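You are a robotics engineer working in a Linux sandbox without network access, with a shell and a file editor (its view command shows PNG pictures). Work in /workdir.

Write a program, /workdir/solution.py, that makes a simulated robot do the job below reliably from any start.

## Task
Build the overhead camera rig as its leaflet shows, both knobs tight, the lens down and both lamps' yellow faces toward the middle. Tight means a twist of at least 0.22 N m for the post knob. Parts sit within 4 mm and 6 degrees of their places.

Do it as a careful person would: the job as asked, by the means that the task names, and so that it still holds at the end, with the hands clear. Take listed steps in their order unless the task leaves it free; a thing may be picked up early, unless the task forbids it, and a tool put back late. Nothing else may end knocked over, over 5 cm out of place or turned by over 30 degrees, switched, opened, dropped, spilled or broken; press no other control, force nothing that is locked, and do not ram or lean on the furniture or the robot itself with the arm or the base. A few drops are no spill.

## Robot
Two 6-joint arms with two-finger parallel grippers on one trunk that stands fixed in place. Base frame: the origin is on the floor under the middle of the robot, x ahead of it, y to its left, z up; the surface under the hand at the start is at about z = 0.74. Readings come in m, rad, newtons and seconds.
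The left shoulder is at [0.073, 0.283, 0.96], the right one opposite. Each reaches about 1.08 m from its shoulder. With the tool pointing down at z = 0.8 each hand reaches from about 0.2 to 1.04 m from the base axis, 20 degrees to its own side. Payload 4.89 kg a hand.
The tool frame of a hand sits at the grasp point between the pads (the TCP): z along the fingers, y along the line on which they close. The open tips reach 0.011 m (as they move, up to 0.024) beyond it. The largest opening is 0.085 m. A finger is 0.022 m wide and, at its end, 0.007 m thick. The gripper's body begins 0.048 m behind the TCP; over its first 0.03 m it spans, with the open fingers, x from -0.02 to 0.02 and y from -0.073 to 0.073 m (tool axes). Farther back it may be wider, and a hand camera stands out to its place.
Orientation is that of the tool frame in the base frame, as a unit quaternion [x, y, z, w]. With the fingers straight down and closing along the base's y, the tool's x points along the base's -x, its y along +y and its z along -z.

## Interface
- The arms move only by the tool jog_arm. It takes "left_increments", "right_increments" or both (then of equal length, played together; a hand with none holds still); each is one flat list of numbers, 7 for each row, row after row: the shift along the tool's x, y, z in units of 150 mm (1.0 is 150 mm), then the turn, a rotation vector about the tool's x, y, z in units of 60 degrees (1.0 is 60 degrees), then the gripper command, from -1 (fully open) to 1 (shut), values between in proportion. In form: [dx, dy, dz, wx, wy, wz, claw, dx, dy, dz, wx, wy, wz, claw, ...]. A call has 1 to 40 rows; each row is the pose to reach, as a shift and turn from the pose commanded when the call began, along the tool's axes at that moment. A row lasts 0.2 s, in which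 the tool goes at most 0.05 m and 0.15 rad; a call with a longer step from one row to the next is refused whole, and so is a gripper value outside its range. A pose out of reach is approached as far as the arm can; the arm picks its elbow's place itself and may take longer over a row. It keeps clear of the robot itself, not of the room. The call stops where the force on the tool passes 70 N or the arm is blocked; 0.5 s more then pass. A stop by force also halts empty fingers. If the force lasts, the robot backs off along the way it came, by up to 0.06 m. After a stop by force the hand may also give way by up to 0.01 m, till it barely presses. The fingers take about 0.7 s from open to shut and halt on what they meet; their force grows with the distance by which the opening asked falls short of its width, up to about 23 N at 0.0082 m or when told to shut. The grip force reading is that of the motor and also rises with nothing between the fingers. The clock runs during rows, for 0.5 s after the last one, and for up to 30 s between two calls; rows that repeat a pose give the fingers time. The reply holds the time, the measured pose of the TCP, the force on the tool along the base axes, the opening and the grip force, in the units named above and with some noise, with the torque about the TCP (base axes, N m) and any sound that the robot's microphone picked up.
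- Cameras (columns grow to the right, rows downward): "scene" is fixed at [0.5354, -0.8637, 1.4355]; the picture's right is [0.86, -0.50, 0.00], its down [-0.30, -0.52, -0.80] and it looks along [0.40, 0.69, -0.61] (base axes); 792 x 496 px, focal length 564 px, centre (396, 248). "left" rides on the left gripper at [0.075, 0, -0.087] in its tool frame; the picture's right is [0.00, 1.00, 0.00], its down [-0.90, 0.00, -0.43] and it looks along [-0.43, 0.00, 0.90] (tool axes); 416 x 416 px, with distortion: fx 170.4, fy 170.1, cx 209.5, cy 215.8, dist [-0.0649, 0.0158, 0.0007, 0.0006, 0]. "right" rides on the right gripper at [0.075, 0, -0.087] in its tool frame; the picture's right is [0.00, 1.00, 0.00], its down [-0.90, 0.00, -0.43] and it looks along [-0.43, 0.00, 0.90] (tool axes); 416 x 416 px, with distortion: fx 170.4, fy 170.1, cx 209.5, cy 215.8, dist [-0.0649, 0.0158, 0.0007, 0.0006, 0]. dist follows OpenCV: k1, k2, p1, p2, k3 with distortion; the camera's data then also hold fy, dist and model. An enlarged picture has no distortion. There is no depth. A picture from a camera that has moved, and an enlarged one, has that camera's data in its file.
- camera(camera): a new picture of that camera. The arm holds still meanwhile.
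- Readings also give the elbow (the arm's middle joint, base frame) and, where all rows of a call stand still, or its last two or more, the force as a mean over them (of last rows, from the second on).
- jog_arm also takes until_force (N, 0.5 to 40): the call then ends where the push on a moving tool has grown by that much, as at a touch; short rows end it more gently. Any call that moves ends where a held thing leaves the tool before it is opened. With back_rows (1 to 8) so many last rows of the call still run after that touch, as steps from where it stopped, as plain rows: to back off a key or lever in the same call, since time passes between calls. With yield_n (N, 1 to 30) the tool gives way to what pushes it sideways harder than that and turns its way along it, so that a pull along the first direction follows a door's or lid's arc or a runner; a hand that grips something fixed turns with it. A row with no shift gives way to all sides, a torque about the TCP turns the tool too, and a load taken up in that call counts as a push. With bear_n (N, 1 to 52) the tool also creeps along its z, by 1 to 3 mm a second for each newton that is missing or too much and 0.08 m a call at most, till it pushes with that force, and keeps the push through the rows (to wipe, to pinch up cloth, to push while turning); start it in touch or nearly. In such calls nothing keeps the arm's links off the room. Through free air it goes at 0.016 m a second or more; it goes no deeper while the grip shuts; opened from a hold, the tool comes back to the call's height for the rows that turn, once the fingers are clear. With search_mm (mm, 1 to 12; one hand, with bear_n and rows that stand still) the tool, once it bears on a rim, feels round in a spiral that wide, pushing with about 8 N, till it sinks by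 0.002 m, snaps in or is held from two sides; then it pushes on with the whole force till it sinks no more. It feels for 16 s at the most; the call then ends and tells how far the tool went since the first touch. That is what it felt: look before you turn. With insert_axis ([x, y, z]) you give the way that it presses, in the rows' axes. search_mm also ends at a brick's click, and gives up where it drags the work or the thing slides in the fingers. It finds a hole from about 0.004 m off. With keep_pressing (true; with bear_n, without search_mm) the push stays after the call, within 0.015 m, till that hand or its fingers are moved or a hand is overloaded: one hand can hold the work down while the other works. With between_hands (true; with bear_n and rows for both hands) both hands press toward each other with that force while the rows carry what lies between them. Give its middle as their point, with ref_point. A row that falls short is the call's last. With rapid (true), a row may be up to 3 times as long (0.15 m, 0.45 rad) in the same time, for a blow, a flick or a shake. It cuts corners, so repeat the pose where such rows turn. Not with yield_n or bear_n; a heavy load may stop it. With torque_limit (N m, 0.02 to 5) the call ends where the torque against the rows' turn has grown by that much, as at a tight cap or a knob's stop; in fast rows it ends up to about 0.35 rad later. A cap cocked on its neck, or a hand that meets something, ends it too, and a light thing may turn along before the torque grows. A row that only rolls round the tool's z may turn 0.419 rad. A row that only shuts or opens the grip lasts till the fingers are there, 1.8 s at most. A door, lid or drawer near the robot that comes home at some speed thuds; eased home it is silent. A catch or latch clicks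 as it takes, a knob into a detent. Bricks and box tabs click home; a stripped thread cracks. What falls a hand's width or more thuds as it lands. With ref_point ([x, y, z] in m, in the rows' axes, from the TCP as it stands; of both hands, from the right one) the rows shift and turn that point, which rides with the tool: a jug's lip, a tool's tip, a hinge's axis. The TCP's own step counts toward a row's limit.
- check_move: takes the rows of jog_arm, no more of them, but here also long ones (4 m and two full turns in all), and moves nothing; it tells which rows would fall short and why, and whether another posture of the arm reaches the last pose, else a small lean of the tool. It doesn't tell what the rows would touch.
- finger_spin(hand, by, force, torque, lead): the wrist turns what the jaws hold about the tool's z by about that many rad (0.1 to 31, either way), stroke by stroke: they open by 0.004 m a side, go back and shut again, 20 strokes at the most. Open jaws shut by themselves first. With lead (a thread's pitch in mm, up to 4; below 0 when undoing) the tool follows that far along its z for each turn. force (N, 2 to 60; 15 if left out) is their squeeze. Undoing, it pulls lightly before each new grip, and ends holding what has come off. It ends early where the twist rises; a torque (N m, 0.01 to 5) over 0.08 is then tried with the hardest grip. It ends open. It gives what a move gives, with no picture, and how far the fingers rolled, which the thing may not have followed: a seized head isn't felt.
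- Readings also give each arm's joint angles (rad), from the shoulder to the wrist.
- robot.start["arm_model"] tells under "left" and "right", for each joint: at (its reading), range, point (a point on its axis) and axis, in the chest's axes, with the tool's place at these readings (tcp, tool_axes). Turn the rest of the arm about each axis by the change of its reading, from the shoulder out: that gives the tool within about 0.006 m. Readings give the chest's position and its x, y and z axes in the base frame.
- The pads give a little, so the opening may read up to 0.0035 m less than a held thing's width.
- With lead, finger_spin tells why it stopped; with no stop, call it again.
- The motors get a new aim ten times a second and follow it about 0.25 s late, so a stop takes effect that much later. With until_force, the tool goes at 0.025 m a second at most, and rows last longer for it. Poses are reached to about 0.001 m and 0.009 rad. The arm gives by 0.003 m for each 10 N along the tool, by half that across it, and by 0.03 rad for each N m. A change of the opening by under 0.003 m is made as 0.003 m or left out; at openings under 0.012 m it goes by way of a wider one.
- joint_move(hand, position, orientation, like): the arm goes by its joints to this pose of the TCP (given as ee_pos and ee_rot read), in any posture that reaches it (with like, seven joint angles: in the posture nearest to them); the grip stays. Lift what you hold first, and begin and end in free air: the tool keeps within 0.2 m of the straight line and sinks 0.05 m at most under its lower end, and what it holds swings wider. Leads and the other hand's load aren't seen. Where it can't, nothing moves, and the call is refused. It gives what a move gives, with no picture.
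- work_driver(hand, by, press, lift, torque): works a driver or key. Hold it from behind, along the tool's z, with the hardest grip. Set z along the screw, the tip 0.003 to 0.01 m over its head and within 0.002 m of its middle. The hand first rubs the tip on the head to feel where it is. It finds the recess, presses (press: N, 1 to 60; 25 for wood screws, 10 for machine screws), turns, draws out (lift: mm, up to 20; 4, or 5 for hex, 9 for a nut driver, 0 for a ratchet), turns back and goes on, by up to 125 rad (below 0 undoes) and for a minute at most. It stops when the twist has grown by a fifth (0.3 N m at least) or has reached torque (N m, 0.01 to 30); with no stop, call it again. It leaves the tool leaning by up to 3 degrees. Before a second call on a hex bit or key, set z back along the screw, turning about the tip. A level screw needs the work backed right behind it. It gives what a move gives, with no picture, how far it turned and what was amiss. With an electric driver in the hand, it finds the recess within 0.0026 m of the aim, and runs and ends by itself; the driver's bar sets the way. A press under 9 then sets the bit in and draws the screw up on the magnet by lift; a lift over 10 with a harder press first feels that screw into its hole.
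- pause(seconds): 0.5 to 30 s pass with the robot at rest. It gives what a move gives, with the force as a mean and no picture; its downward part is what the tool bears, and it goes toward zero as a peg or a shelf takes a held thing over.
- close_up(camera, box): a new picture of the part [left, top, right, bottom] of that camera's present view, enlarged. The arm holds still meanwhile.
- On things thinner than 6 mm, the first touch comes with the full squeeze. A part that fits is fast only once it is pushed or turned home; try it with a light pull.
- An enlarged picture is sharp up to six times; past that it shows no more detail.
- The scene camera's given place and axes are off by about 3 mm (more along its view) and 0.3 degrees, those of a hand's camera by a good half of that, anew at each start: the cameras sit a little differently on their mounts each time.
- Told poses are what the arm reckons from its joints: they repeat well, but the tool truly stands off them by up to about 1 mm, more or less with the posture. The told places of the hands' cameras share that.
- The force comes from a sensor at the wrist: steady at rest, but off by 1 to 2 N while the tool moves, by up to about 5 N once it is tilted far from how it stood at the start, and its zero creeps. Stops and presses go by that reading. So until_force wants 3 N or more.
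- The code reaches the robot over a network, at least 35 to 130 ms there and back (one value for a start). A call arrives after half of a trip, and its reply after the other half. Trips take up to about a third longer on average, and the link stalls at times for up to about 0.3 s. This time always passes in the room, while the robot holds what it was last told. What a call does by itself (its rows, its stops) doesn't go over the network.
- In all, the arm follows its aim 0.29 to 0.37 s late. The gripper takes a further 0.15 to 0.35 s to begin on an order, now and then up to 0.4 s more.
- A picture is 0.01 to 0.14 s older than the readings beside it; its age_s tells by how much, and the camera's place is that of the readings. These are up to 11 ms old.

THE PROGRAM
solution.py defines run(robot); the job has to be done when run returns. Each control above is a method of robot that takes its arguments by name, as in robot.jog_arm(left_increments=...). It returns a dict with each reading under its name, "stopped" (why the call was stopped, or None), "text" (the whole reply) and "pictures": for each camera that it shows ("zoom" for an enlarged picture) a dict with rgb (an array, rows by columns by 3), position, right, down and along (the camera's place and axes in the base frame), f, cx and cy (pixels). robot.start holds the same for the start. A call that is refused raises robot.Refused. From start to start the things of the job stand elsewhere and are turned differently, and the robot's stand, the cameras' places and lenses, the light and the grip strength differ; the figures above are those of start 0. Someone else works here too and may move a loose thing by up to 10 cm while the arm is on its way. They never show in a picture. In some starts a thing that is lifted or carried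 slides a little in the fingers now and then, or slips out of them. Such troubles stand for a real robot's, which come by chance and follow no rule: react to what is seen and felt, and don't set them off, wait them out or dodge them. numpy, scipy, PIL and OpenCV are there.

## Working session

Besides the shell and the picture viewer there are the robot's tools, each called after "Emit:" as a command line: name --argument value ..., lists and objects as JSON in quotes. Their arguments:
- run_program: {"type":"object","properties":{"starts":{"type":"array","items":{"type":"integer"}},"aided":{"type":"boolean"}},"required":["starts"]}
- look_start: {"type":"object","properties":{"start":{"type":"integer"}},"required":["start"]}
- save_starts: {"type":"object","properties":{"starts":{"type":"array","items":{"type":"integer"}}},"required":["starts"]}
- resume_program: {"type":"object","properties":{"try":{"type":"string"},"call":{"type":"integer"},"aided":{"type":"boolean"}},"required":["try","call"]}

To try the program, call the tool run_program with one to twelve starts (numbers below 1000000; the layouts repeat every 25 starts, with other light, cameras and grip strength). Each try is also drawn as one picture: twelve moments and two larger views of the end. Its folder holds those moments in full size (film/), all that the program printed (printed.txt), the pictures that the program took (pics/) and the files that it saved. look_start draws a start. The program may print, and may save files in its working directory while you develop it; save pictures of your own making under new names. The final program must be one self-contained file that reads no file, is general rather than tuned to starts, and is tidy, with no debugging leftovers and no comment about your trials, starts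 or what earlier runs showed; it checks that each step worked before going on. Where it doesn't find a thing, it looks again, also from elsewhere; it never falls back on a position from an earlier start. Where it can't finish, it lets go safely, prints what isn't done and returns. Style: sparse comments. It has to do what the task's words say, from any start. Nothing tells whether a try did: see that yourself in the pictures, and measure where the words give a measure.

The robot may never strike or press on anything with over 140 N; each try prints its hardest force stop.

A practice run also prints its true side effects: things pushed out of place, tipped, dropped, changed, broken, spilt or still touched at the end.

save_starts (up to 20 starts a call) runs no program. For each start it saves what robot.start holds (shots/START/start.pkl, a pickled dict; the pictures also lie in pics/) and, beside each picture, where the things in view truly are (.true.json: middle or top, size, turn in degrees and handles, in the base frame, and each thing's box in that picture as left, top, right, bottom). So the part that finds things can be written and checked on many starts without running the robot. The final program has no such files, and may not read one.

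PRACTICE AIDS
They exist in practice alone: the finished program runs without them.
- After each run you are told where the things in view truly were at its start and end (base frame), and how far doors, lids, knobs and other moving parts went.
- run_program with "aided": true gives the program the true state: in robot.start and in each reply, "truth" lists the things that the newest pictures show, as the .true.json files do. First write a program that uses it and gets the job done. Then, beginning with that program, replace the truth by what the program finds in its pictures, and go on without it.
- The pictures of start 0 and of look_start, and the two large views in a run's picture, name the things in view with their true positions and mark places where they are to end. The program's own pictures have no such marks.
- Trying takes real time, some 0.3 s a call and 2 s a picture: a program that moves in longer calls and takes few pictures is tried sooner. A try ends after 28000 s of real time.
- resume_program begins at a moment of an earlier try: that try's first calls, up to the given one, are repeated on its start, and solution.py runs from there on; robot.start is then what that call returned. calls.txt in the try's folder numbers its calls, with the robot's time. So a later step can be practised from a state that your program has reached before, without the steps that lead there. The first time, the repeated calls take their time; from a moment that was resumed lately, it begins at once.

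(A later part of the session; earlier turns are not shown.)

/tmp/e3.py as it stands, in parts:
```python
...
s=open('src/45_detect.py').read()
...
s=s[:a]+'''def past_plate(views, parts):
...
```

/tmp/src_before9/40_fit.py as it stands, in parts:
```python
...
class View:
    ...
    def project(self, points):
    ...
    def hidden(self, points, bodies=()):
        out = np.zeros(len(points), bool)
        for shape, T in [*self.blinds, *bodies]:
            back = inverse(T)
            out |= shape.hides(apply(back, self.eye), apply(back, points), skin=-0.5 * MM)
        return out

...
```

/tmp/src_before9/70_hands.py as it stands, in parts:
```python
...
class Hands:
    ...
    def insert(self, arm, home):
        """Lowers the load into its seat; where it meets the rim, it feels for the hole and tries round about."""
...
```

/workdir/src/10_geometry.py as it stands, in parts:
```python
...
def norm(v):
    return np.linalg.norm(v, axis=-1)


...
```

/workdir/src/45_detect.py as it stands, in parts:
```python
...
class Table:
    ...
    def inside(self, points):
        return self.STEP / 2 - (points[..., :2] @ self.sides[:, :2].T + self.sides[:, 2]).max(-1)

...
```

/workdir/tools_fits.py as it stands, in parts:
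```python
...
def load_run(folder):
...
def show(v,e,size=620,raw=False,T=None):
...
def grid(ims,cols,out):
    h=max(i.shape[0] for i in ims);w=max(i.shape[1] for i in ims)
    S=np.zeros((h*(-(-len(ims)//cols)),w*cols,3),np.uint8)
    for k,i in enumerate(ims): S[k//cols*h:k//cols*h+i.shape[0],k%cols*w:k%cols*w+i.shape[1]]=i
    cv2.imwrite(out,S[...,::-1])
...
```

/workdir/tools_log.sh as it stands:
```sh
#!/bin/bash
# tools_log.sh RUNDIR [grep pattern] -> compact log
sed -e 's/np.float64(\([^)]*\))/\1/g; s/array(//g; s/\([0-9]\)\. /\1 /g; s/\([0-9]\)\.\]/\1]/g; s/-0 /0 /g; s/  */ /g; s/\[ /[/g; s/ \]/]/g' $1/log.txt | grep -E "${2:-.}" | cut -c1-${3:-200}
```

Emit:
run_program --starts '[200,201,202,203,204,205,206,207,208,209]' --aided true

```text
start 200: the program ran to its end; ended at 1299 s after 844 calls; force stops 0; side effects: none; picture: runs/035_start200/film.png
truly, at the start (base frame, m): rig base middle [0.876, -0.072, 0.76], turned -85.0 degrees; prop dish middle [1.042, -0.393, 0.756], turned 117.0 degrees; cross bar middle [0.734, -0.086, 0.754], turned -91.0 degrees; square post middle [0.822, 0.334, 0.75], turned -91.0 degrees; camera cradle middle [0.806, -0.387, 0.75], turned -137.0 degrees; pocket camera middle [0.671, -0.353, 0.766], turned -86.0 degrees; diffuser hood middle [0.778, 0.182, 0.756], turned -72.0 degrees; microphone middle [0.662, -0.257, 0.773], turned 29.0 degrees; video lamp middle [0.666, 0.125, 0.781], turned 129.0 degrees; microphone windscreen middle [0.851, -0.515, 0.761], turned -100.0 degrees; diffuser hood middle [0.666, 0.022, 0.756], turned -81.0 degrees; square post middle [0.76, 0.268, 0.75], turned -78.0 degrees; video lamp middle [0.773, 0.418, 0.781], turned -16.0 degrees; post knob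 middle [1.044, -0.184, 0.75], turned -145.0 degrees; post knob middle [1.08, -0.495, 0.75], turned 119.0 degrees
truly, at the end (base frame, m): rig base middle [0.83, -0.062, 0.76], turned -84.0 degrees; prop dish middle [0.849, -0.06, 0.768], turned -168.0 degrees; cross bar middle [0.873, -0.148, 0.78], turned -137.0 degrees; square post middle [0.835, 0.09, 0.848], turned -84.0 degrees; camera cradle middle [0.795, -0.299, 0.75], turned -180.0 degrees; pocket camera middle [0.671, -0.353, 0.766], turned -86.0 degrees; diffuser hood middle [0.784, 0.038, 0.82], turned -174.0 degrees; microphone middle [0.662, -0.257, 0.773], turned 29.0 degrees; video lamp middle [0.805, -0.169, 0.793], turned -174.0 degrees; microphone windscreen middle [0.851, -0.515, 0.761], turned -100.0 degrees; diffuser hood middle [0.805, -0.17, 0.82], turned -173.0 degrees; square post middle [0.868, -0.21, 0.848], turned 6.0 degrees; video lamp middle [0.785, 0.039, 0.793], turned 6.0 degrees; post knob middle [0.69, -0.178, 0.75], turned 0.0 degrees; post knob middle [0.681, -0.084, 0.75], turned 151.0 degrees; artichoke fritter middle [0.677, 0.61, 0.758], turned -114.0 degrees
Trouble: the hood is not where it was
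Trouble: the post has left the fingers
Trouble: the bar has left the fingers
Trouble: the bar cannot be taken as it lies
Trouble: the bar cannot be taken as it lies
Trouble: the bar cannot be taken as it lies
Trouble: the bar cannot be taken as it lies
Trouble: the bar cannot be taken as it lies
Not done: bar, knob, knob, cradle, camera, microphone, windscreen

start 201: the program ran to its end; ended at 1750 s after 965 calls; force stops 0; side effects: none; picture: runs/035_start201/film.png
truly, at the start (base frame, m): rig base middle [0.862, -0.082, 0.76], turned -88.0 degrees; prop dish middle [1.064, -0.208, 0.756], turned 28.0 degrees; cross bar middle [0.677, -0.067, 0.754], turned -81.0 degrees; square post middle [0.74, 0.336, 0.75], turned -89.0 degrees; camera cradle middle [0.864, -0.378, 0.75], turned 40.0 degrees; pocket camera middle [0.68, -0.329, 0.766], turned 123.0 degrees; diffuser hood middle [0.673, 0.408, 0.756], turned 70.0 degrees; microphone middle [0.739, -0.51, 0.773], turned -148.0 degrees; video lamp middle [0.672, 0.239, 0.781], turned -118.0 degrees; microphone windscreen middle [0.712, -0.426, 0.761], turned 52.0 degrees; diffuser hood middle [0.871, 0.146, 0.756], turned -144.0 degrees; square post middle [0.831, 0.246, 0.75], turned -91.0 degrees; video lamp middle [0.927, 0.388, 0.781], turned -121.0 degrees; post knob middle [1.075, -0.318, 0.75], turned 174.0 degrees; post knob middle [1.085, -0.4, 0.75], turned -178.0 degrees; chili relish pot middle [0.677, 0.51, 0.758], turned -90.0 degrees
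truly, at the end (base frame, m): rig base middle [0.839, -0.035, 0.76], turned -74.0 degrees; prop dish middle [0.859, -0.031, 0.768], turned 71.0 degrees; cross bar middle [0.677, -0.067, 0.754], turned -81.0 degrees; square post middle [0.633, 0.138, 0.75], turned -119.0 degrees; camera cradle middle [0.864, -0.378, 0.75], turned 40.0 degrees; pocket camera middle [0.68, -0.329, 0.766], turned 123.0 degrees; diffuser hood middle [0.776, 0.055, 0.82], turned 16.0 degrees; microphone middle [0.739, -0.51, 0.773], turned -148.0 degrees; video lamp middle [0.833, -0.146, 0.793], turned -164.0 degrees; microphone windscreen middle [0.712, -0.426, 0.761], turned 52.0 degrees; diffuser hood middle [0.834, -0.147, 0.82], turned -164.0 degrees; square post middle [0.899, -0.174, 0.848], turned 16.0 degrees; video lamp middle [0.776, 0.056, 0.793], turned 16.0 degrees; post knob middle [0.764, 0.16, 0.75], turned -143.0 degrees; post knob middle [0.852, -0.5, 0.75], turned 143.0 degrees; artichoke fritter middle [0.677, 0.61, 0.758], turned -114.0 degrees
Trouble: the base is not where it was
Trouble: the dish has left the fingers
Trouble: the post has left the fingers
Trouble: the post is not where it was
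Trouble: the post cannot be taken as it lies
Trouble: the post is not where it was
Trouble: the post cannot be taken as it lies
Trouble: the left arm did not arrive (None)
Not done: post, post, bar, knob, knob, cradle, camera, microphone, windscreen

start 202: the program ran to its end; ended at 2862 s after 1662 calls; force stops 0; side effects: none; picture: runs/035_start202/film.png
truly, at the start (base frame, m): rig base middle [0.879, -0.161, 0.76], turned -83.0 degrees; prop dish middle [1.092, -0.409, 0.756], turned -77.0 degrees; cross bar middle [0.703, -0.081, 0.754], turned -91.0 degrees; square post middle [0.795, 0.219, 0.75], turned -88.0 degrees; camera cradle middle [0.761, -0.437, 0.75], turned -86.0 degrees; pocket camera middle [0.907, -0.428, 0.766], turned 102.0 degrees; diffuser hood middle [0.944, 0.195, 0.756], turned 174.0 degrees; microphone middle [0.743, -0.328, 0.773], turned 75.0 degrees; video lamp middle [0.928, 0.066, 0.781], turned 104.0 degrees; microphone windscreen middle [0.686, -0.433, 0.761], turned 5.0 degrees; diffuser hood middle [0.786, 0.291, 0.756], turned -91.0 degrees; square post middle [0.793, 0.175, 0.75], turned -90.0 degrees; video lamp middle [0.801, 0.121, 0.781], turned -149.0 degrees; post knob middle [1.079, -0.317, 0.75], turned 93.0 degrees; post knob middle [0.894, -0.536, 0.75], turned -29.0 degrees; chili relish pot middle [0.677, 0.41, 0.758], turned -90.0 degrees
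truly, at the end (base frame, m): rig base middle [0.8, -0.112, 0.76], turned -84.0 degrees; prop dish middle [0.822, -0.109, 0.768], turned -56.0 degrees; cross bar middle [0.644, -0.079, 0.754], turned -90.0 degrees; square post middle [0.795, 0.219, 0.75], turned -88.0 degrees; camera cradle middle [0.761, -0.437, 0.75], turned -86.0 degrees; pocket camera middle [0.907, -0.428, 0.766], turned 102.0 degrees; diffuser hood middle [0.634, -0.351, 0.757], turned 91.0 degrees; microphone middle [0.743, -0.328, 0.773], turned 75.0 degrees; video lamp middle [0.754, -0.01, 0.793], turned 6.0 degrees; microphone windscreen middle [0.686, -0.433, 0.761], turned 5.0 degrees; diffuser hood middle [0.786, 0.291, 0.756], turned -91.0 degrees; square post middle [0.793, 0.175, 0.75], turned -90.0 degrees; video lamp middle [0.776, -0.22, 0.793], turned -177.0 degrees; post knob middle [0.657, 0.279, 0.75], turned 145.0 degrees; post knob middle [0.894, -0.536, 0.75], turned -29.0 degrees; artichoke fritter middle [0.677, 0.58, 0.758], turned -73.0 degrees
Trouble: the lamp has left the fingers
Trouble: the hood has left the fingers
Trouble: the hood does not go into its seat
Trouble: the hood does not get to its seat
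Trouble: the hood does not get to its seat
Trouble: the hood does not get to its seat
Trouble: the hood is not where it was
Not done: hood, hood, post, post, bar, knob, knob, cradle, camera, microphone, windscreen

start 203: the program ran to its end; ended at 633 s after 436 calls; force stops 0; side effects: none; picture: runs/035_start203/film.png
truly, at the start (base frame, m): rig base middle [0.888, -0.088, 0.76], turned -88.0 degrees; prop dish middle [0.95, -0.479, 0.756], turned -5.0 degrees; cross bar middle [0.69, -0.113, 0.754], turned -87.0 degrees; square post middle [0.75, 0.34, 0.75], turned -73.0 degrees; camera cradle middle [0.771, -0.352, 0.75], turned -88.0 degrees; pocket camera middle [0.706, -0.482, 0.766], turned -163.0 degrees; diffuser hood middle [0.93, 0.176, 0.756], turned 6.0 degrees; microphone middle [0.675, -0.337, 0.773], turned 77.0 degrees; video lamp middle [0.701, 0.128, 0.781], turned 58.0 degrees; microphone windscreen middle [0.903, -0.313, 0.761], turned 55.0 degrees; diffuser hood middle [0.706, 0.432, 0.756], turned 68.0 degrees; square post middle [0.815, 0.263, 0.75], turned -90.0 degrees; video lamp middle [0.814, 0.189, 0.781], turned 11.0 degrees; post knob middle [1.066, -0.363, 0.75], turned 25.0 degrees; post knob middle [1.012, -0.281, 0.75], turned 12.0 degrees; chili relish pot middle [0.677, 0.51, 0.758], turned -90.0 degrees
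truly, at the end (base frame, m): rig base middle [0.832, -0.071, 0.76], turned -84.0 degrees; prop dish middle [0.852, -0.067, 0.768], turned 17.0 degrees; cross bar middle [0.69, -0.113, 0.754], turned -87.0 degrees; square post middle [0.75, 0.34, 0.75], turned -73.0 degrees; camera cradle middle [0.771, -0.352, 0.75], turned -88.0 degrees; pocket camera middle [0.706, -0.482, 0.766], turned -163.0 degrees; diffuser hood middle [0.93, 0.176, 0.756], turned 6.0 degrees; microphone middle [0.675, -0.337, 0.773], turned 77.0 degrees; video lamp middle [0.869, -0.14, 0.765], turned 86.0 degrees; microphone windscreen middle [0.903, -0.313, 0.761], turned 55.0 degrees; diffuser hood middle [0.706, 0.432, 0.756], turned 68.0 degrees; square post middle [0.815, 0.263, 0.75], turned -90.0 degrees; video lamp middle [0.814, 0.189, 0.781], turned 11.0 degrees; post knob middle [0.658, 0.221, 0.75], turned 0.0 degrees; post knob middle [0.868, -0.4, 0.75], turned 1.0 degrees; artichoke fritter middle [0.677, 0.61, 0.758], turned -114.0 degrees
Trouble: the lamp has left the fingers
Trouble: the lamp cannot be taken as it lies
Trouble: the lamp cannot be taken as it lies
Trouble: the lamp cannot be taken as it lies
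Trouble: the lamp cannot be taken as it lies
Trouble: the lamp cannot be taken as it lies
Not done: lamp, lamp, hood, hood, post, post, bar, knob, knob, cradle, camera, microphone, windscreen

start 204: the program ran to its end; ended at 2428 s after 1238 calls; force stops 0; side effects: none; picture: runs/035_start204/film.png
truly, at the start (base frame, m): rig base middle [0.861, -0.143, 0.76], turned -88.0 degrees; prop dish middle [1.06, -0.554, 0.756], turned 98.0 degrees; cross bar middle [0.723, -0.25, 0.754], turned -90.0 degrees; square post middle [0.888, 0.265, 0.75], turned -56.0 degrees; camera cradle middle [1.046, -0.271, 0.75], turned -43.0 degrees; pocket camera middle [0.931, -0.477, 0.766], turned -20.0 degrees; diffuser hood middle [0.667, 0.088, 0.756], turned -175.0 degrees; microphone middle [0.73, -0.542, 0.773], turned 18.0 degrees; video lamp middle [0.749, 0.269, 0.781], turned -45.0 degrees; microphone windscreen middle [0.639, -0.248, 0.761], turned -178.0 degrees; diffuser hood middle [0.893, 0.128, 0.756], turned 69.0 degrees; square post middle [0.732, 0.161, 0.75], turned -85.0 degrees; video lamp middle [0.666, -0.048, 0.781], turned -88.0 degrees; post knob middle [0.9, -0.387, 0.75], turned 17.0 degrees; post knob middle [0.828, -0.446, 0.75], turned 16.0 degrees; chili relish pot middle [0.677, 0.41, 0.758], turned -90.0 degrees
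truly, at the end (base frame, m): rig base middle [0.813, -0.112, 0.76], turned -84.0 degrees; prop dish middle [0.833, -0.11, 0.768], turned 179.0 degrees; cross bar middle [0.833, -0.111, 0.936], turned -84.0 degrees; square post middle [0.817, 0.039, 0.848], turned -86.0 degrees; camera cradle middle [0.834, -0.112, 0.942], turned -84.0 degrees; pocket camera middle [0.834, -0.111, 0.944], turned -84.0 degrees; diffuser hood middle [0.788, -0.22, 0.82], turned -175.0 degrees; microphone middle [0.844, -0.211, 0.965], turned 38.0 degrees; video lamp middle [0.768, -0.012, 0.793], turned 6.0 degrees; microphone windscreen middle [0.843, -0.211, 0.993], turned -177.0 degrees; diffuser hood middle [0.768, -0.012, 0.82], turned 6.0 degrees; square post middle [0.847, -0.259, 0.848], turned -176.0 degrees; video lamp middle [0.788, -0.22, 0.793], turned -175.0 degrees; post knob middle [0.818, 0.039, 0.942], turned -119.0 degrees; post knob middle [0.847, -0.259, 0.942], turned 30.0 degrees; artichoke fritter middle [0.677, 0.58, 0.758], turned -73.0 degrees
Trouble: the cradle does not show in the fingers
Trouble: the post has left the fingers
Trouble: the lamp has left the fingers
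Trouble: the hood has left the fingers
Trouble: the bar has left the fingers
The rig is built.

start 205: the program ran to its end; ended at 2126 s after 995 calls; force stops 0; side effects: none; picture: runs/035_start205/film.png
truly, at the start (base frame, m): rig base middle [0.845, -0.041, 0.76], turned -94.0 degrees; prop dish middle [0.951, -0.301, 0.756], turned -174.0 degrees; cross bar middle [0.707, -0.075, 0.754], turned -90.0 degrees; square post middle [0.758, 0.368, 0.75], turned -120.0 degrees; camera cradle middle [0.802, -0.436, 0.75], turned 98.0 degrees; pocket camera middle [0.697, -0.345, 0.766], turned 157.0 degrees; diffuser hood middle [0.997, -0.126, 0.756], turned 18.0 degrees; microphone middle [0.919, -0.432, 0.773], turned -92.0 degrees; video lamp middle [0.719, 0.196, 0.781], turned 3.0 degrees; microphone windscreen middle [1.018, -0.432, 0.761], turned 0.0 degrees; diffuser hood middle [0.638, 0.12, 0.756], turned 101.0 degrees; square post middle [0.812, 0.27, 0.75], turned -95.0 degrees; video lamp middle [0.894, 0.186, 0.781], turned 179.0 degrees; post knob middle [0.71, -0.473, 0.75], turned 81.0 degrees; post knob middle [0.814, -0.273, 0.75], turned -120.0 degrees
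truly, at the end (base frame, m): rig base middle [0.832, -0.04, 0.76], turned -90.0 degrees; prop dish middle [0.853, -0.039, 0.768], turned -144.0 degrees; cross bar middle [0.853, -0.039, 0.936], turned -90.0 degrees; square post middle [0.852, 0.11, 0.848], turned -92.0 degrees; camera cradle middle [0.853, -0.039, 0.942], turned -90.0 degrees; pocket camera middle [0.852, -0.039, 0.944], turned -90.0 degrees; diffuser hood middle [0.798, -0.144, 0.82], turned 0.0 degrees; microphone middle [0.853, -0.139, 0.965], turned -62.0 degrees; video lamp middle [0.798, 0.065, 0.793], turned 0.0 degrees; microphone windscreen middle [0.853, -0.14, 0.993], turned -56.0 degrees; diffuser hood middle [0.797, 0.065, 0.82], turned -180.0 degrees; square post middle [0.852, -0.189, 0.848], turned -92.0 degrees; video lamp middle [0.798, -0.144, 0.793], turned 180.0 degrees; post knob middle [0.852, -0.189, 0.942], turned 106.0 degrees; post knob middle [0.852, 0.11, 0.942], turned -120.0 degrees; artichoke fritter middle [0.677, 0.61, 0.758], turned -114.0 degrees
Trouble: the bar has left the fingers
Trouble: the camera has left the fingers
Trouble: the windscreen has left the fingers
The rig is built.

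start 206: the program ran to its end; ended at 1911 s after 1038 calls; force stops 0; side effects: none; picture: runs/035_start206/film.png
truly, at the start (base frame, m): rig base middle [0.859, -0.135, 0.76], turned -85.0 degrees; prop dish middle [0.91, -0.393, 0.756], turned -157.0 degrees; cross bar middle [0.707, -0.175, 0.754], turned -90.0 degrees; square post middle [0.772, 0.24, 0.75], turned -84.0 degrees; camera cradle middle [0.793, -0.426, 0.75], turned -93.0 degrees; pocket camera middle [0.683, -0.436, 0.766], turned 58.0 degrees; diffuser hood middle [0.936, 0.311, 0.756], turned -86.0 degrees; microphone middle [0.649, -0.178, 0.773], turned -124.0 degrees; video lamp middle [0.709, 0.087, 0.781], turned -97.0 degrees; microphone windscreen middle [0.882, -0.552, 0.761], turned 139.0 degrees; diffuser hood middle [0.925, 0.125, 0.756], turned 135.0 degrees; square post middle [0.778, 0.191, 0.75], turned -89.0 degrees; video lamp middle [0.926, 0.21, 0.781], turned -51.0 degrees; post knob middle [0.646, -0.572, 0.75], turned 10.0 degrees; post knob middle [0.968, -0.595, 0.75], turned -122.0 degrees; chili relish pot middle [0.677, 0.41, 0.758], turned -90.0 degrees
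truly, at the end (base frame, m): rig base middle [0.831, -0.073, 0.76], turned -84.0 degrees; prop dish middle [0.851, -0.071, 0.768], turned -144.0 degrees; cross bar middle [0.851, -0.072, 0.936], turned -83.0 degrees; square post middle [0.867, -0.22, 0.848], turned -175.0 degrees; camera cradle middle [0.851, -0.071, 0.942], turned -83.0 degrees; pocket camera middle [0.683, -0.436, 0.766], turned 58.0 degrees; diffuser hood middle [0.784, 0.028, 0.82], turned 6.0 degrees; microphone middle [0.649, -0.178, 0.773], turned -124.0 degrees; video lamp middle [0.807, -0.181, 0.793], turned -174.0 degrees; microphone windscreen middle [0.882, -0.552, 0.761], turned 139.0 degrees; diffuser hood middle [0.806, -0.181, 0.82], turned -174.0 degrees; square post middle [0.834, 0.078, 0.848], turned -86.0 degrees; video lamp middle [0.784, 0.027, 0.793], turned 6.0 degrees; post knob middle [0.867, -0.22, 0.942], turned -45.0 degrees; post knob middle [0.834, 0.078, 0.942], turned -119.0 degrees; artichoke fritter middle [0.677, 0.58, 0.758], turned -73.0 degrees
Trouble: the knob is not where it was
Trouble: the dish has left the fingers
Trouble: the bar has left the fingers
Trouble: the cradle has left the fingers
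Trouble: the cradle cannot be taken as it lies
Trouble: the cradle cannot be taken as it lies
Trouble: the cradle cannot be taken as it lies
Trouble: the cradle cannot be taken as it lies
Trouble: the cradle cannot be taken as it lies
Not done: cradle, camera, microphone, windscreen

start 207: the program ran to its end; ended at 2491 s after 1271 calls; force stops 0; side effects: none; picture: runs/035_start207/film.png
truly, at the start (base frame, m): rig base middle [0.834, -0.083, 0.76], turned -84.0 degrees; prop dish middle [1.005, -0.367, 0.756], turned -73.0 degrees; cross bar middle [0.707, -0.075, 0.754], turned -90.0 degrees; square post middle [0.725, 0.345, 0.75], turned -81.0 degrees; camera cradle middle [1.058, -0.186, 0.75], turned 128.0 degrees; pocket camera middle [0.78, -0.396, 0.766], turned 19.0 degrees; diffuser hood middle [0.859, 0.35, 0.756], turned -102.0 degrees; microphone middle [0.921, -0.348, 0.773], turned 90.0 degrees; video lamp middle [0.64, -0.021, 0.781], turned 167.0 degrees; microphone windscreen middle [0.667, -0.352, 0.761], turned 77.0 degrees; diffuser hood middle [0.779, 0.158, 0.756], turned 1.0 degrees; square post middle [0.909, 0.246, 0.75], turned -72.0 degrees; video lamp middle [0.671, 0.253, 0.781], turned -137.0 degrees; post knob middle [0.884, -0.408, 0.75], turned 159.0 degrees; post knob middle [0.82, -0.49, 0.75], turned 23.0 degrees; chili relish pot middle [0.677, 0.51, 0.758], turned -90.0 degrees
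truly, at the end (base frame, m): rig base middle [0.837, -0.062, 0.76], turned -84.0 degrees; prop dish middle [0.858, -0.06, 0.768], turned 8.0 degrees; cross bar middle [0.858, -0.06, 0.936], turned -84.0 degrees; square post middle [0.842, 0.089, 0.848], turned -86.0 degrees; camera cradle middle [0.858, -0.059, 0.942], turned -84.0 degrees; pocket camera middle [0.858, -0.059, 0.944], turned -84.0 degrees; diffuser hood middle [0.792, 0.039, 0.82], turned -174.0 degrees; microphone middle [0.867, -0.159, 0.965], turned 99.0 degrees; video lamp middle [0.812, -0.171, 0.793], turned -174.0 degrees; microphone windscreen middle [0.868, -0.159, 0.993], turned -109.0 degrees; diffuser hood middle [0.813, -0.171, 0.82], turned 6.0 degrees; square post middle [0.872, -0.21, 0.848], turned -177.0 degrees; video lamp middle [0.791, 0.039, 0.793], turned 6.0 degrees; post knob middle [0.842, 0.089, 0.942], turned 175.0 degrees; post knob middle [0.872, -0.21, 0.942], turned -37.0 degrees; artichoke fritter middle [0.677, 0.61, 0.758], turned -114.0 degrees
Trouble: the dish has left the fingers
Trouble: the post is not where it was
Trouble: the microphone has left the fingers
Trouble: the windscreen has left the fingers
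Trouble: the windscreen cannot be taken as it lies
The rig is built.

start 208: the program ran to its end; ended at 1947 s after 953 calls; force stops 0; side effects: rg bar was dropped, not set down; rg camera was dropped, not set down; rg cradle was dropped, not set down; picture: runs/035_start208/film.png
truly, at the start (base frame, m): rig base middle [0.861, -0.026, 0.76], turned -95.0 degrees; prop dish middle [1.076, -0.112, 0.756], turned 25.0 degrees; cross bar middle [0.707, -0.109, 0.754], turned -89.0 degrees; square post middle [0.791, 0.326, 0.75], turned -95.0 degrees; camera cradle middle [0.862, -0.3, 0.75], turned -117.0 degrees; pocket camera middle [0.631, -0.201, 0.766], turned 93.0 degrees; diffuser hood middle [0.944, 0.264, 0.756], turned 58.0 degrees; microphone middle [0.701, -0.389, 0.773], turned 24.0 degrees; video lamp middle [0.711, 0.154, 0.781], turned 37.0 degrees; microphone windscreen middle [0.914, -0.42, 0.761], turned 178.0 degrees; diffuser hood middle [0.8, 0.392, 0.756], turned 12.0 degrees; square post middle [0.803, 0.232, 0.75], turned -87.0 degrees; video lamp middle [0.644, 0.256, 0.781], turned -144.0 degrees; post knob middle [0.803, -0.418, 0.75], turned 85.0 degrees; post knob middle [1.034, -0.231, 0.75], turned -97.0 degrees; chili relish pot middle [0.677, 0.51, 0.758], turned -90.0 degrees
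truly, at the end (base frame, m): rig base middle [0.832, -0.038, 0.76], turned -84.0 degrees; prop dish middle [0.855, -0.039, 0.77], turned -8.0 degrees; cross bar middle [0.852, -0.037, 0.936], turned -84.0 degrees; square post middle [0.866, -0.185, 0.848], turned -86.0 degrees; camera cradle middle [0.851, -0.036, 0.942], turned -84.0 degrees; pocket camera middle [0.851, -0.037, 0.944], turned -85.0 degrees; diffuser hood middle [0.807, -0.147, 0.82], turned 6.0 degrees; microphone middle [0.862, -0.136, 0.965], turned 45.0 degrees; video lamp middle [0.787, 0.063, 0.793], turned 5.0 degrees; microphone windscreen middle [0.863, -0.136, 0.993], turned -166.0 degrees; diffuser hood middle [0.787, 0.063, 0.82], turned 6.0 degrees; square post middle [0.837, 0.113, 0.848], turned -87.0 degrees; video lamp middle [0.807, -0.146, 0.793], turned -174.0 degrees; post knob middle [0.866, -0.185, 0.942], turned 111.0 degrees; post knob middle [0.837, 0.113, 0.942], turned -114.0 degrees; artichoke fritter middle [0.677, 0.61, 0.758], turned -114.0 degrees
Trouble: the bar has left the fingers
Trouble: the cradle has left the fingers
Trouble: the camera has left the fingers
The rig is built.

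start 209: the program ran to its end; ended at 2621 s after 1358 calls; force stops 0; side effects: none; picture: runs/035_start209/film.png
truly, at the start (base frame, m): rig base middle [0.857, -0.075, 0.76], turned -90.0 degrees; prop dish middle [0.931, -0.322, 0.756], turned -9.0 degrees; cross bar middle [0.733, -0.066, 0.754], turned -86.0 degrees; square post middle [0.791, 0.316, 0.75], turned -88.0 degrees; camera cradle middle [0.825, -0.371, 0.75], turned -96.0 degrees; pocket camera middle [0.685, -0.387, 0.766], turned 149.0 degrees; diffuser hood middle [0.76, 0.405, 0.756], turned 25.0 degrees; microphone middle [0.68, -0.479, 0.773], turned -105.0 degrees; video lamp middle [0.64, -0.054, 0.781], turned -121.0 degrees; microphone windscreen middle [1.042, -0.348, 0.761], turned -142.0 degrees; diffuser hood middle [0.649, 0.032, 0.756], turned 163.0 degrees; square post middle [0.741, 0.2, 0.75], turned -58.0 degrees; video lamp middle [0.907, 0.173, 0.781], turned -82.0 degrees; post knob middle [1.024, -0.457, 0.75], turned 24.0 degrees; post knob middle [0.993, -0.21, 0.75], turned 24.0 degrees; chili relish pot middle [0.677, 0.51, 0.758], turned -90.0 degrees
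truly, at the end (base frame, m): rig base middle [0.832, -0.07, 0.76], turned -85.0 degrees; prop dish middle [0.853, -0.069, 0.768], turned 8.0 degrees; cross bar middle [0.853, -0.068, 0.936], turned -85.0 degrees; square post middle [0.838, 0.081, 0.848], turned -87.0 degrees; camera cradle middle [0.853, -0.068, 0.942], turned 95.0 degrees; pocket camera middle [0.853, -0.068, 0.944], turned -85.0 degrees; diffuser hood middle [0.787, 0.03, 0.82], turned 5.0 degrees; microphone middle [0.862, -0.168, 0.965], turned -101.0 degrees; video lamp middle [0.807, -0.178, 0.793], turned -175.0 degrees; microphone windscreen middle [0.862, -0.168, 0.993], turned -133.0 degrees; diffuser hood middle [0.807, -0.178, 0.82], turned -175.0 degrees; square post middle [0.866, -0.218, 0.848], turned -177.0 degrees; video lamp middle [0.787, 0.031, 0.793], turned 5.0 degrees; post knob middle [0.866, -0.218, 0.942], turned -42.0 degrees; post knob middle [0.838, 0.081, 0.942], turned -48.0 degrees; artichoke fritter middle [0.677, 0.61, 0.758], turned -114.0 degrees
Trouble: the dish has left the fingers
Trouble: the hood has left the fingers
Trouble: the hand has no room where it is to go
Trouble: the right arm did not arrive (None)
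Trouble: the bar has left the fingers
Trouble: the cradle has left the fingers
The rig is built.
```

```bash
cd /workdir; for s in 200 201 202; do echo "== $s"; ./tools_log.sh runs/035_start$s 'PRINT|DROP|found|gone|at seat|LEANER|dish seen|STAGE|CLEAR|NUDGE|PASS|NOWAY' 200 | awk '!seen[substr($0,index($0,"]"))]++' | head -32; done
```

```text
== 200
[48] found 15
[48] CLEAR cradle
[340] PRINT Trouble: the hood is not where it was
[385] dish seen 0.64 [0.6 1.5 -1.4]
[394] found [('hood', 0.72, [733.5, 156.8, 756.1]), [0., -0., 1]))]
[451] DROP post 9 29 low 225 [685.3 70.4 973.8]
[455] PRINT Trouble: the post has left the fingers
[503] dish seen 0.62 [1.1 0.8 -1.5]
[511] found [('post', 0.61, [677.9, -12.4, 750]), [-1., 0., -0]))]
[600] DROP bar 19 24 low 246 [865.7 -95.4 988.4]
[604] PRINT Trouble: the bar has left the fingers
[653] dish seen 0.56 [-0.2 1.1 -1.9]
[659] found [('bar', 0.29, [876.1, -147.5, 777.7]), [0 , 0.8, 0.6]))]
[659] LEANER bar inf
[659] STAGE bar inf
[659] CLEAR bar
[659] PRINT Trouble: the bar cannot be taken as it lies
[705] dish seen 0.61 [-0.7 1.2 -1.4]
[751] dish seen 0.61 [-0.2 0.5 -1.5]
[797] dish seen 0.55 [-0.1 1.1 -1.8]
[843] dish seen 0.61 [-0.7 1.1 -1.4]
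[844] PRINT Not done: bar, knob, knob, cradle, camera, microphone, windscreen
== 201
[48] found 15
[146] PRINT Trouble: the base is not where it was
[192] gone base 0.04
[198] found [('base', 0.62, [892.4, -91.6, 760.8]), [-0., 0., 1]))]
[255] DROP dish 10 17 low 116 [957.9 -169.2 855.8]
[259] PRINT Trouble: the dish has left the fingers
[314] found [('dish', 0.68, [944.2, -142.9, 757]), [0., 0., 1]))]
[545] DROP post 33 35 low 82 [860.1 -238.3 821.7]
[549] PRINT Trouble: the post has left the fingers
[598] dish seen 0.66 [-0.3 1 -0.5]
[611] found [('post', 0.23, [997.1, 194.2, 753.9]), [-1., 0., -0]))]
[611] NUDGE post 2.27 1 [971.4 129.5 772.1] [0.6 -0.2 -0.8] 11
[617] PRINT Trouble: the post is not where it was
[662] dish seen 0.67 [-0.4 1.1 -0.9]
[667] found [('post', 0.25, [1063.3, -49 , 752.4]), [-1., -0., 0]))]
[667] STAGE post inf
[667] CLEAR post
[667] PRINT Trouble: the post cannot be taken as it lies
[712] gone post 0.23
[712] dish seen 0.69 [0 0.9 0.1]
[716] found []
[716] at seat post 0.52 2156 0.4
[716] at seat post 0.12 2006 0.09
[762] dish seen 0.65 [-0.3 1.1 -0.5]
[770] found [('post', 0.23, [997.3, 194.3, 753.9]), [-1., 0., -0]))]
[770] NUDGE post 1.27 1 [971.3 129.6 772.1] [0.6 -0.2 -0.8] 11
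[822] dish seen 0.66 [-0.5 1.3 -0.6]
[832] found [('post', 0.23, [1062.5, -47.1, 753]), [-1., -0., 0]))]
[878] dish seen 0.67 [0 1 -0]
[882] at seat post 0.52 2199 0.43
[882] at seat post 0.13 2000 0.08
[928] dish seen 0.65 [-0.4 1.1 -0.3]
== 202
[48] found 15
[187] DROP lamp 11 18 low 86 [761.2 -108.6 826.1]
[191] PRINT Trouble: the lamp has left the fingers
[240] dish seen 0.59 [1.6 0.2 0.3]
[248] found [('lamp', 0.39, [691.4, -148.2, 762.9]), [0.2, -1 , 0.2]))]
[248] LEANER lamp 1.317
[320] dish seen 0.71 [1.5 -0.1 0.4]
[412] DROP hood 16 21 low 144 [812.8 -171.3 884.5]
[416] PRINT Trouble: the hood has left the fingers
[464] dish seen 0.67 [1.5 0 0.3]
[470] found [('hood', 0.66, [936.3, -240.1, 757]), [-0., -0., 1]))]
[648] PRINT Trouble: the hood does not go into its seat
[708] dish seen 0.56 [1.5 0.4 0.4]
[708] STAGE hood 1.8331
[722] PASS hood
[772] STAGE hood 1.8351
[830] STAGE hood 1.8323
[887] STAGE hood 1.8319
[943] PRINT Trouble: the hood does not get to its seat
[989] dish seen 0.7 [1.4 -0.1 0.6]
[989] STAGE hood 1.8326
[1047] STAGE hood 1.833
[1103] STAGE hood 1.8352
[1161] STAGE hood 1.8332
[1263] dish seen 0.69 [1.6 0.1 0.5]
[1384] STAGE hood 1.8329
[1548] dish seen 0.56 [1.5 0.3 0.4]
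[1548] STAGE hood 1.8335
[1612] STAGE hood 1.8347
[1661] PRINT Trouble: the hood is not where it was
[1662] PRINT Not done: hood, hood, post, post, bar, knob, knob, cradle, camera, microphone, windscreen
```

```bash
cd /workdir && cat > exp/round.py <<'E'
"""round.py RUN call x y z [more...] -> the closest survey pictures of a spot in the survey that follows the call"""
import sys; sys.path.insert(0,'/workdir')
from tools_fits import *
ims=[]
for spec in sys.argv[1:]:
    run,call,spot,n=spec.split(':'); D=load_run('/workdir/runs/'+run); spot=np.array([[float(v) for v in spot.split(',')]])/1000
    a=next(k for k,s in enumerate(D['surveys']) if s[0]>int(call)); vs=[D['view'][n] for n in D['surveys'][a]+D['surveys'][a+1]]
    best=sorted([v for v in vs if v.inside(v.project(spot),40)[0] and not v.hidden(spot)[0]],key=lambda v:norm(v.eye-spot[0])/v.f[0])[:int(n)]
    ims+=[show(v,None,380,True) for v in best]
grid(ims,4,'/tmp/a.png')
E
python3 exp/round.py 035_start200:604:873,-148,780:4 035_start201:549:899,-174,800:4 035_start203:190:869,-140,765:4; ./tools_log.sh runs/035_start202 . 200 | awk -F'[][]' '$2>470 && $2<780' | grep -vE "last|fixed" | cut -c1-170 | awk 'NR<14 || NR>52' | head -50
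```

```text
[480] loose hood [0.41] [-1.3 0.3 -0.5 0 0 -8.6]
[487] grip right 0.0323 0.0336 [0 0.2 -0.8 3.9 -1.4 4.1]
[489] load SLID [0.42, 0.39, 0.63] [1.7 0.2 -0.6 8.4 -20.4 -3.4] 0.0323
[491] load [0.61, 0.62, 0.61] [0 0 0 0.1 0.1 -0.2] 0.0323
[493] load [0.61, 0.61, 0.59] [0 0 0 0.1 0.1 -0.1] 0.0323
[496] probe [0 0] [-0.2 0.3 34.6 -1.5 -3.5 -0.9] -> 29.2 True
[500] hook 34.3
[502] load [0.59, 0.61, 0.58] [0 0 0 0.3 0.1 -0.1] 0.0323
[508] probe [-1.7 -0.1] [1.6 0.4 34.6 2 0.3 4.9] -> 29.1 True
[512] hook 34.8
[514] load [0.57, 0.63, 0.62] [0 0 0 0.5 0.1 -0.2] 0.0323
[517] probe [1.7 0.1] [-1.4 0.1 34.7 -3.2 2.5 3.3] -> 29.2 True
[521] hook 34.0
[638] load [0.62, 0.64, 0.63] [0 0 0 0.3 0 -0.1] 0.0323
[642] probe [-2.7 1.8] [2.2 -1.6 35.5 1.7 2 -3.5] -> 29.2 True
[646] hook 34.3
[648] load [0.62, 0.63, 0.62] [0 0 0 0.3 0 -0.1] 0.0323
[648] PRINT Trouble: the hood does not go into its seat
[650] load [0.61, 0.62, 0.6] [0 0 0 0.2 0 -0.2] 0.0323
[652] load [0.68, 0.71, 0.71] [0 0 0 0.3 -0.2 0] 0.0323
[654] load [0.7, 0.72, 0.72] [0 0 0 0.3 -0.2 0] 0.0323
[655] set down -0.0001 [-0.5 -0.9 0]
[662] loose hood [0.38] [0.3 1.4 -0.4 -0.5 -3140.5 0.8]
[708] base seen 0.67 [-0.4 1.2 -1.1 0 0 0.3]
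[708] dish seen 0.56 [1.5 0.4 0.4]
[708] STAGE hood 1.8331
[714] loose hood [0.6] [1.8 -1 -0.3 0 0 0.1]
[720] grip right 0.0578 0.0576 [0.2 0 -0.6 -3.8 0.6 -1]
[722] load [0.59, 0.6, 0.6] [0 0 0 -0.3 -0.4 0.2] 0.0578
[722] PASS hood
[724] load [0.43, 0.46, 0.45] [0 0 0.1 -0.3 0.6 -0.3] 0.0578
[740] grip left 0.0327 0.0336 [0.1 0.2 -0.2 -6.8 -0.7 2.9]
[745] load SUNK [0.32, 0.7, 0.72] [0.3 0.1 -1.7 -1.8 -0.6 5.6] 0.0327
[747] load [0.49, 0.56, 0.58] [0 0 0 -0.1 -0.1 -0.1] 0.0327
[749] load SUNK [0.51, 0.66, 0.59] [-0.3 0 -0.8 -2.7 -29.4 -1.9] 0.0327
[751] load [0.6, 0.61, 0.61] [0 0 0 0 -0.2 0] 0.0327
[753] load [0.68, 0.69, 0.69] [0 0 0 -0.1 -0.1 0] 0.0327
[754] set down 0.0012 [1.7 -0.4 0.4]
[761] loose hood [0.28] [0.2 1.8 0.3 0 0 0.9]
[761] MOUNT hood 0.06 -1 lean [0, 0] t 1269.9
[772] loose hood [0.45] [-1 2.8 -0.7 0.1 -3139.8 1.5]
[772] STAGE hood 1.8351
[778] loose hood [0.46] [1.4 -1.2 0.7 0 0 0.1]
```

View /tmp/a.png

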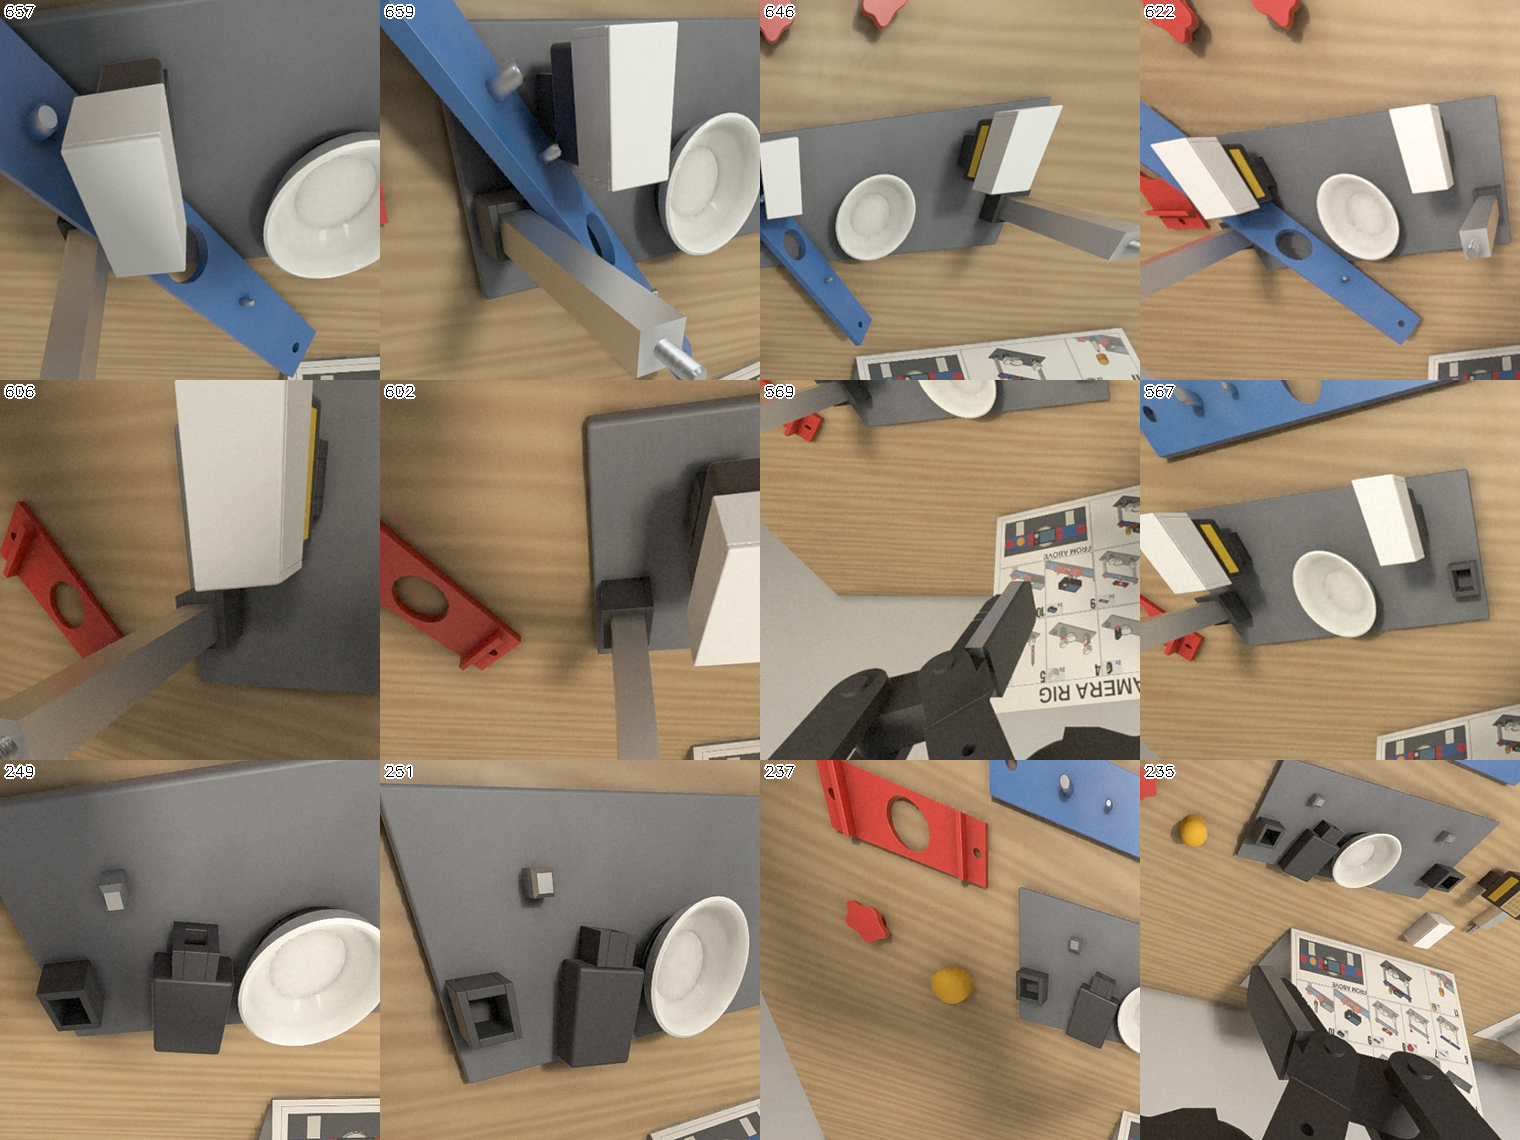

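```bash
cd /workdir && ./tools_log.sh runs/035_start201 'base seen|STOP|TEXT' 160 | head -12; for s in 204 206 207 208 209; do echo "== $s"; ./tools_log.sh runs/035_start$s 'PRINT|DROP|found|gone|at seat|LEANER|dish seen|STAGE|CLEAR|NUDGE|PASS|NOWAY|STOP' 150 | awk '!seen[substr($0,index($0,"]"))]++' | grep -v "has left" | head -22; done
```

```text
[256] TEXT ['heard: thud']
[598] base seen 0.6 [-0.3 -0.1 0.5 0 0 -0.6]
[662] base seen 0.57 [-0.3 -0.3 0.2 0 0 -1.6]
[712] base seen 0.55 [-0.7 0.3 0.6 0 0 -1]
[762] base seen 0.59 [-0.3 -0.2 0.5 0 0 -0.2]
[822] base seen 0.57 [-0.4 -0.4 0.5 0 0 -1.9]
[878] base seen 0.56 [-0.6 0.2 0.8 0 0 -1]
[928] base seen 0.59 [-0.3 -0.2 0.7 0 0 -0.3]
[961] STOP jog_arm stopped in row 25 (left hand): the held thing left the tool; the commanded pose is now the measured one
== 204
[48] found 15
[127] STOP jog_arm stopped in row 8 (right hand): the held thing left the tool; the commanded pose is now the measured one
[130] PRINT Trouble: the cradle does not show in the fingers
[186] found [('cradle', 0.54, [928.2, -288.7, 749.3]), [-0., 0., 1]))]
[229] STOP jog_arm stopped in row 5 (left hand): the held thing left the tool; the commanded pose is now the measured one
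[286] found [('post', 0.64, [887.4, 264.2, 751.2]), [-1., 0., -0]))]
[366] DROP lamp 14 22 low 58 [755.4 -169.7 797.9]
[419] dish seen 0.57 [0.1 0.2 2]
[427] found []
[427] at seat lamp 0.11 2591 0.03
[427] at seat lamp 0.12 2531 0.02
[473] dish seen 0.45 [0.3 0.1 0.8]
[481] found [('lamp', 0.26, [757.7, -171 , 792.4]), [0 , 0.1, 1]))]
[481] LEANER lamp 0.3621
[553] dish seen 0.63 [0 -0.1 1.9]
[637] DROP hood 4 16 low 160 [698.4 4.7 900]
[690] dish seen 0.57 [-0.1 0.5 2.2]
[700] found [('hood', 0.61, [690.1, -113.2, 756.1]), [0., 0., -1]))]
[700] STAGE hood 2.1111
[716] PASS hood
[922] DROP bar 16 27 low 241 [890 -316.1 981.6]
[975] dish seen 0.52 [2.7 -1.9 -1.5]
== 206
[48] found 15
[89] PRINT Trouble: the knob is not where it was
[141] found [('knob', 0.51, [942.9, -536.4, 749]), [0., -0., 1]))]
[191] DROP dish 12 15 low 57 [849.2 -72.3 797.3]
[250] found [('dish', 0.47, [851.3, -80.4, 770.7]), [0.1, -0.1, 1]))]
[250] LEANER dish 0.8951
[590] DROP bar 10 18 low 211 [703.9 -115 951.6]
[643] dish seen 0.6 [-0.2 1.2 0.8]
[653] found [('bar', 0.58, [703.8, -116.3, 752.9]), [-0., 0., 1]))]
[720] STOP finger_spin the twist at the wrist rose to the torque asked for
[788] DROP cradle 18 20 low 244 [848.9 -75 984.1]
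[841] dish seen 0.63 [0.5 0.2 -0.2]
[853] found [('cradle', 0.32, [850.4, -71.8, 938.3]), [0 , -0.2, 1]))]
[853] LEANER cradle inf
[853] STAGE cradle inf
[853] CLEAR cradle
[853] PRINT Trouble: the cradle cannot be taken as it lies
[899] dish seen 0.59 [0.2 0.5 -0.3]
[945] dish seen 0.59 [-0.2 1.2 0.7]
[991] dish seen 0.62 [0.4 0.2 -0.2]
[1037] dish seen 0.6 [0.4 0.5 -0.6]
[1038] PRINT Not done: cradle, camera, microphone, windscreen
== 207
[48] found 15
[190] DROP dish 15 19 low 72 [879.6 -85.2 812.3]
[249] found [('dish', 0.48, [879.1, -103.8, 770.6]), [-0.1, 0 , 1]))]
[249] LEANER dish 1.1328
[536] PRINT Trouble: the post is not where it was
[581] dish seen 0.56 [1.2 -0.3 0.9]
[592] found [('post', 0.68, [756.6, 395.7, 750.3]), [-1., -0., -0]))]
[701] STOP finger_spin the twist at the wrist rose to the torque asked for
[833] DROP microphone 16 17 low 250 [868.2 -159.4 989.9]
[886] dish seen 0.6 [0.1 -0.1 0]
[892] found []
[892] at seat microphone 0.67 1001 0.92
[911] DROP windscreen 10 17 low 275 [751.6 -185.9 1015.4]
[964] dish seen 0.62 [0.6 -0.8 0.3]
[975] found [('windscreen', 0.45, [697.9, 461.7, 757.8]), [-0.9, 0.5, 0]))]
[975] LEANER windscreen inf
[975] STAGE windscreen inf
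[975] NUDGE windscreen 1.24 1 [660.3 432 777.6] [0.2 0.3 -0.9] -22
[988] NUDGE windscreen 1.48 1 [741.2 479.9 776.8] [0.2 0.3 -0.9] -11
[1001] NUDGE windscreen 1.21 1 [717.9 423.2 774.1] [0.3 0.2 -0.9] -11
[1014] NUDGE windscreen 1.47 1 [740.1 478.4 777.4] [0.2 0.3 -0.9] -11
[1027] NUDGE windscreen 1.21 1 [717.8 423.2 774.9] [0.3 0.2 -0.9] -11
== 208
[48] found 15
[342] STOP jog_arm stopped in row 2 (left hand): it sank and bears again, or is held from two sides; the commanded pose is now the measured one
[431] DROP bar 7 21 low 153 [715 -29.6 894.5]
[483] dish seen 0.69 [0 -0.5 0]
[491] found [('bar', 0.68, [714.1, -30 , 753.8]), [0., 0., 1]))]
[561] STOP finger_spin the twist at the wrist rose to the torque asked for
[625] DROP cradle 9 24 low 298 [721.6 -318.2 1038.5]
[678] dish seen 0.68 [-0.5 -0.5 -0.6]
[688] found [('cradle', 0.58, [736.1, -357.5, 749.5]), [-0., 0., 1]))]
[740] DROP camera 23 31 low 275 [802.6 -67.2 1017.6]
[793] dish seen 0.53 [1.8 -2.9 2.7]
[803] found [('camera', 0.5, [626.7, -24.4, 765.3]), [0., -0., -1]))]
[803] STAGE camera 2.8763
[818] PASS camera
[953] PRINT The rig is built.
== 209
[48] found 15
[186] DROP dish 11 16 low 77 [876.2 -125.2 817.2]
[245] found [('dish', 0.65, [878.2, -142.1, 767.6]), [0., 0., 1]))]
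[371] DROP hood 10 15 low 141 [783.9 -121.8 880.6]
[424] dish seen 0.47 [-0.5 -0.2 1.3]
[432] found [('hood', 0.36, [800 , -116.7, 779.7]), [-1., 0., -0]))]
[432] STAGE hood inf
[432] NUDGE hood 2.19 -1 [759.1 -122.3 799] [0.2 -0.3 -0.9] 22
[445] NUDGE hood 1.27 -1 [763.2 -131.6 797.8] [0.2 -0.3 -0.9] 22
[458] NUDGE hood 1.16 1 [776.5 -88.7 799.6] [0.3 -0.2 -0.9] 22
[472] NUDGE hood 1.16 1 [775.6 -98.5 799.9] [0.3 -0.2 -0.9] 11
[485] NUDGE hood 1.16 1 [774.3 -104.5 800.5] [0.3 -0.2 -0.9] 11
[498] CLEAR hood
[505] PRINT Trouble: the hand has no room where it is to go
[551] dish seen 0.52 [0 -0.1 1.1]
[551] STAGE hood 2.6869
[577] PRINT Trouble: the right arm did not arrive (None)
[623] dish seen 0.56 [-0.2 -0.7 -0.9]
[792] DROP bar 11 28 low 267 [851.5 -344.8 1007.5]
[845] gone camera 0.0
[845] gone cradle 0.21
[845] gone knob 0.15
```

```bash
cd /workdir && python3 tools_fits.py runs/035 /tmp/a.png 202:480ro 202:662ro 202:714ro 202:761ro 202:772ro 202:778ro 204:706ro 204:714ro 2>&1 | tail -3; ./tools_log.sh runs/035_start202 'loose hood|MOUNT hood' 120 | head -24
```

```text
none 714ro
[393] MOUNT hood 0.34 1 lean [30, 30] t 642.0
[403] loose hood [0.56] [-0.5 -0.5 0.2 0 0 0.5]
[470] MOUNT hood 0.07 -1 lean [10, 10] t 745.0
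[480] loose hood [0.41] [-1.3 0.3 -0.5 0 0 -8.6]
[662] loose hood [0.38] [0.3 1.4 -0.4 -0.5 -3140.5 0.8]
[714] loose hood [0.6] [1.8 -1 -0.3 0 0 0.1]
[761] loose hood [0.28] [0.2 1.8 0.3 0 0 0.9]
[761] MOUNT hood 0.06 -1 lean [0, 0] t 1269.9
[772] loose hood [0.45] [-1 2.8 -0.7 0.1 -3139.8 1.5]
[778] loose hood [0.46] [1.4 -1.2 0.7 0 0 0.1]
[819] loose hood [0.29] [1 -2.1 0.5 0 0 -2.9]
[819] MOUNT hood 0.06 -1 lean [0, 0] t 1382.8
[830] loose hood [0.49] [-0.9 2.9 -0.5 -21 -3139.6 1]
[836] loose hood [0.55] [1.6 -1.4 -0.6 0 0 2.6]
[876] loose hood [0.26] [0.6 -3 0.4 0 0 -11.7]
[876] MOUNT hood 0.06 -1 lean [0, 0] t 1487.9
[887] loose hood [0.46] [-0.9 3 -0.4 -41.5 -3138.7 1.2]
[893] loose hood [0.51] [1.7 -1.3 0.1 0 0 2.3]
[932] loose hood [0.33] [0.9 -2.5 0.3 0 0 6.7]
[932] MOUNT hood 0.06 -1 lean [0, 0] t 1593.5
[943] loose hood [0.45] [-1 3.1 -0.5 3140.7 11.1 0.2]
[995] loose hood [0.56] [1.5 -1.4 0.3 0 0 2.1]
[1036] loose hood [0.37] [1.3 -2.8 0 0 0 8.3]
[1036] MOUNT hood 0.06 -1 lean [0, 0] t 1750.8
```

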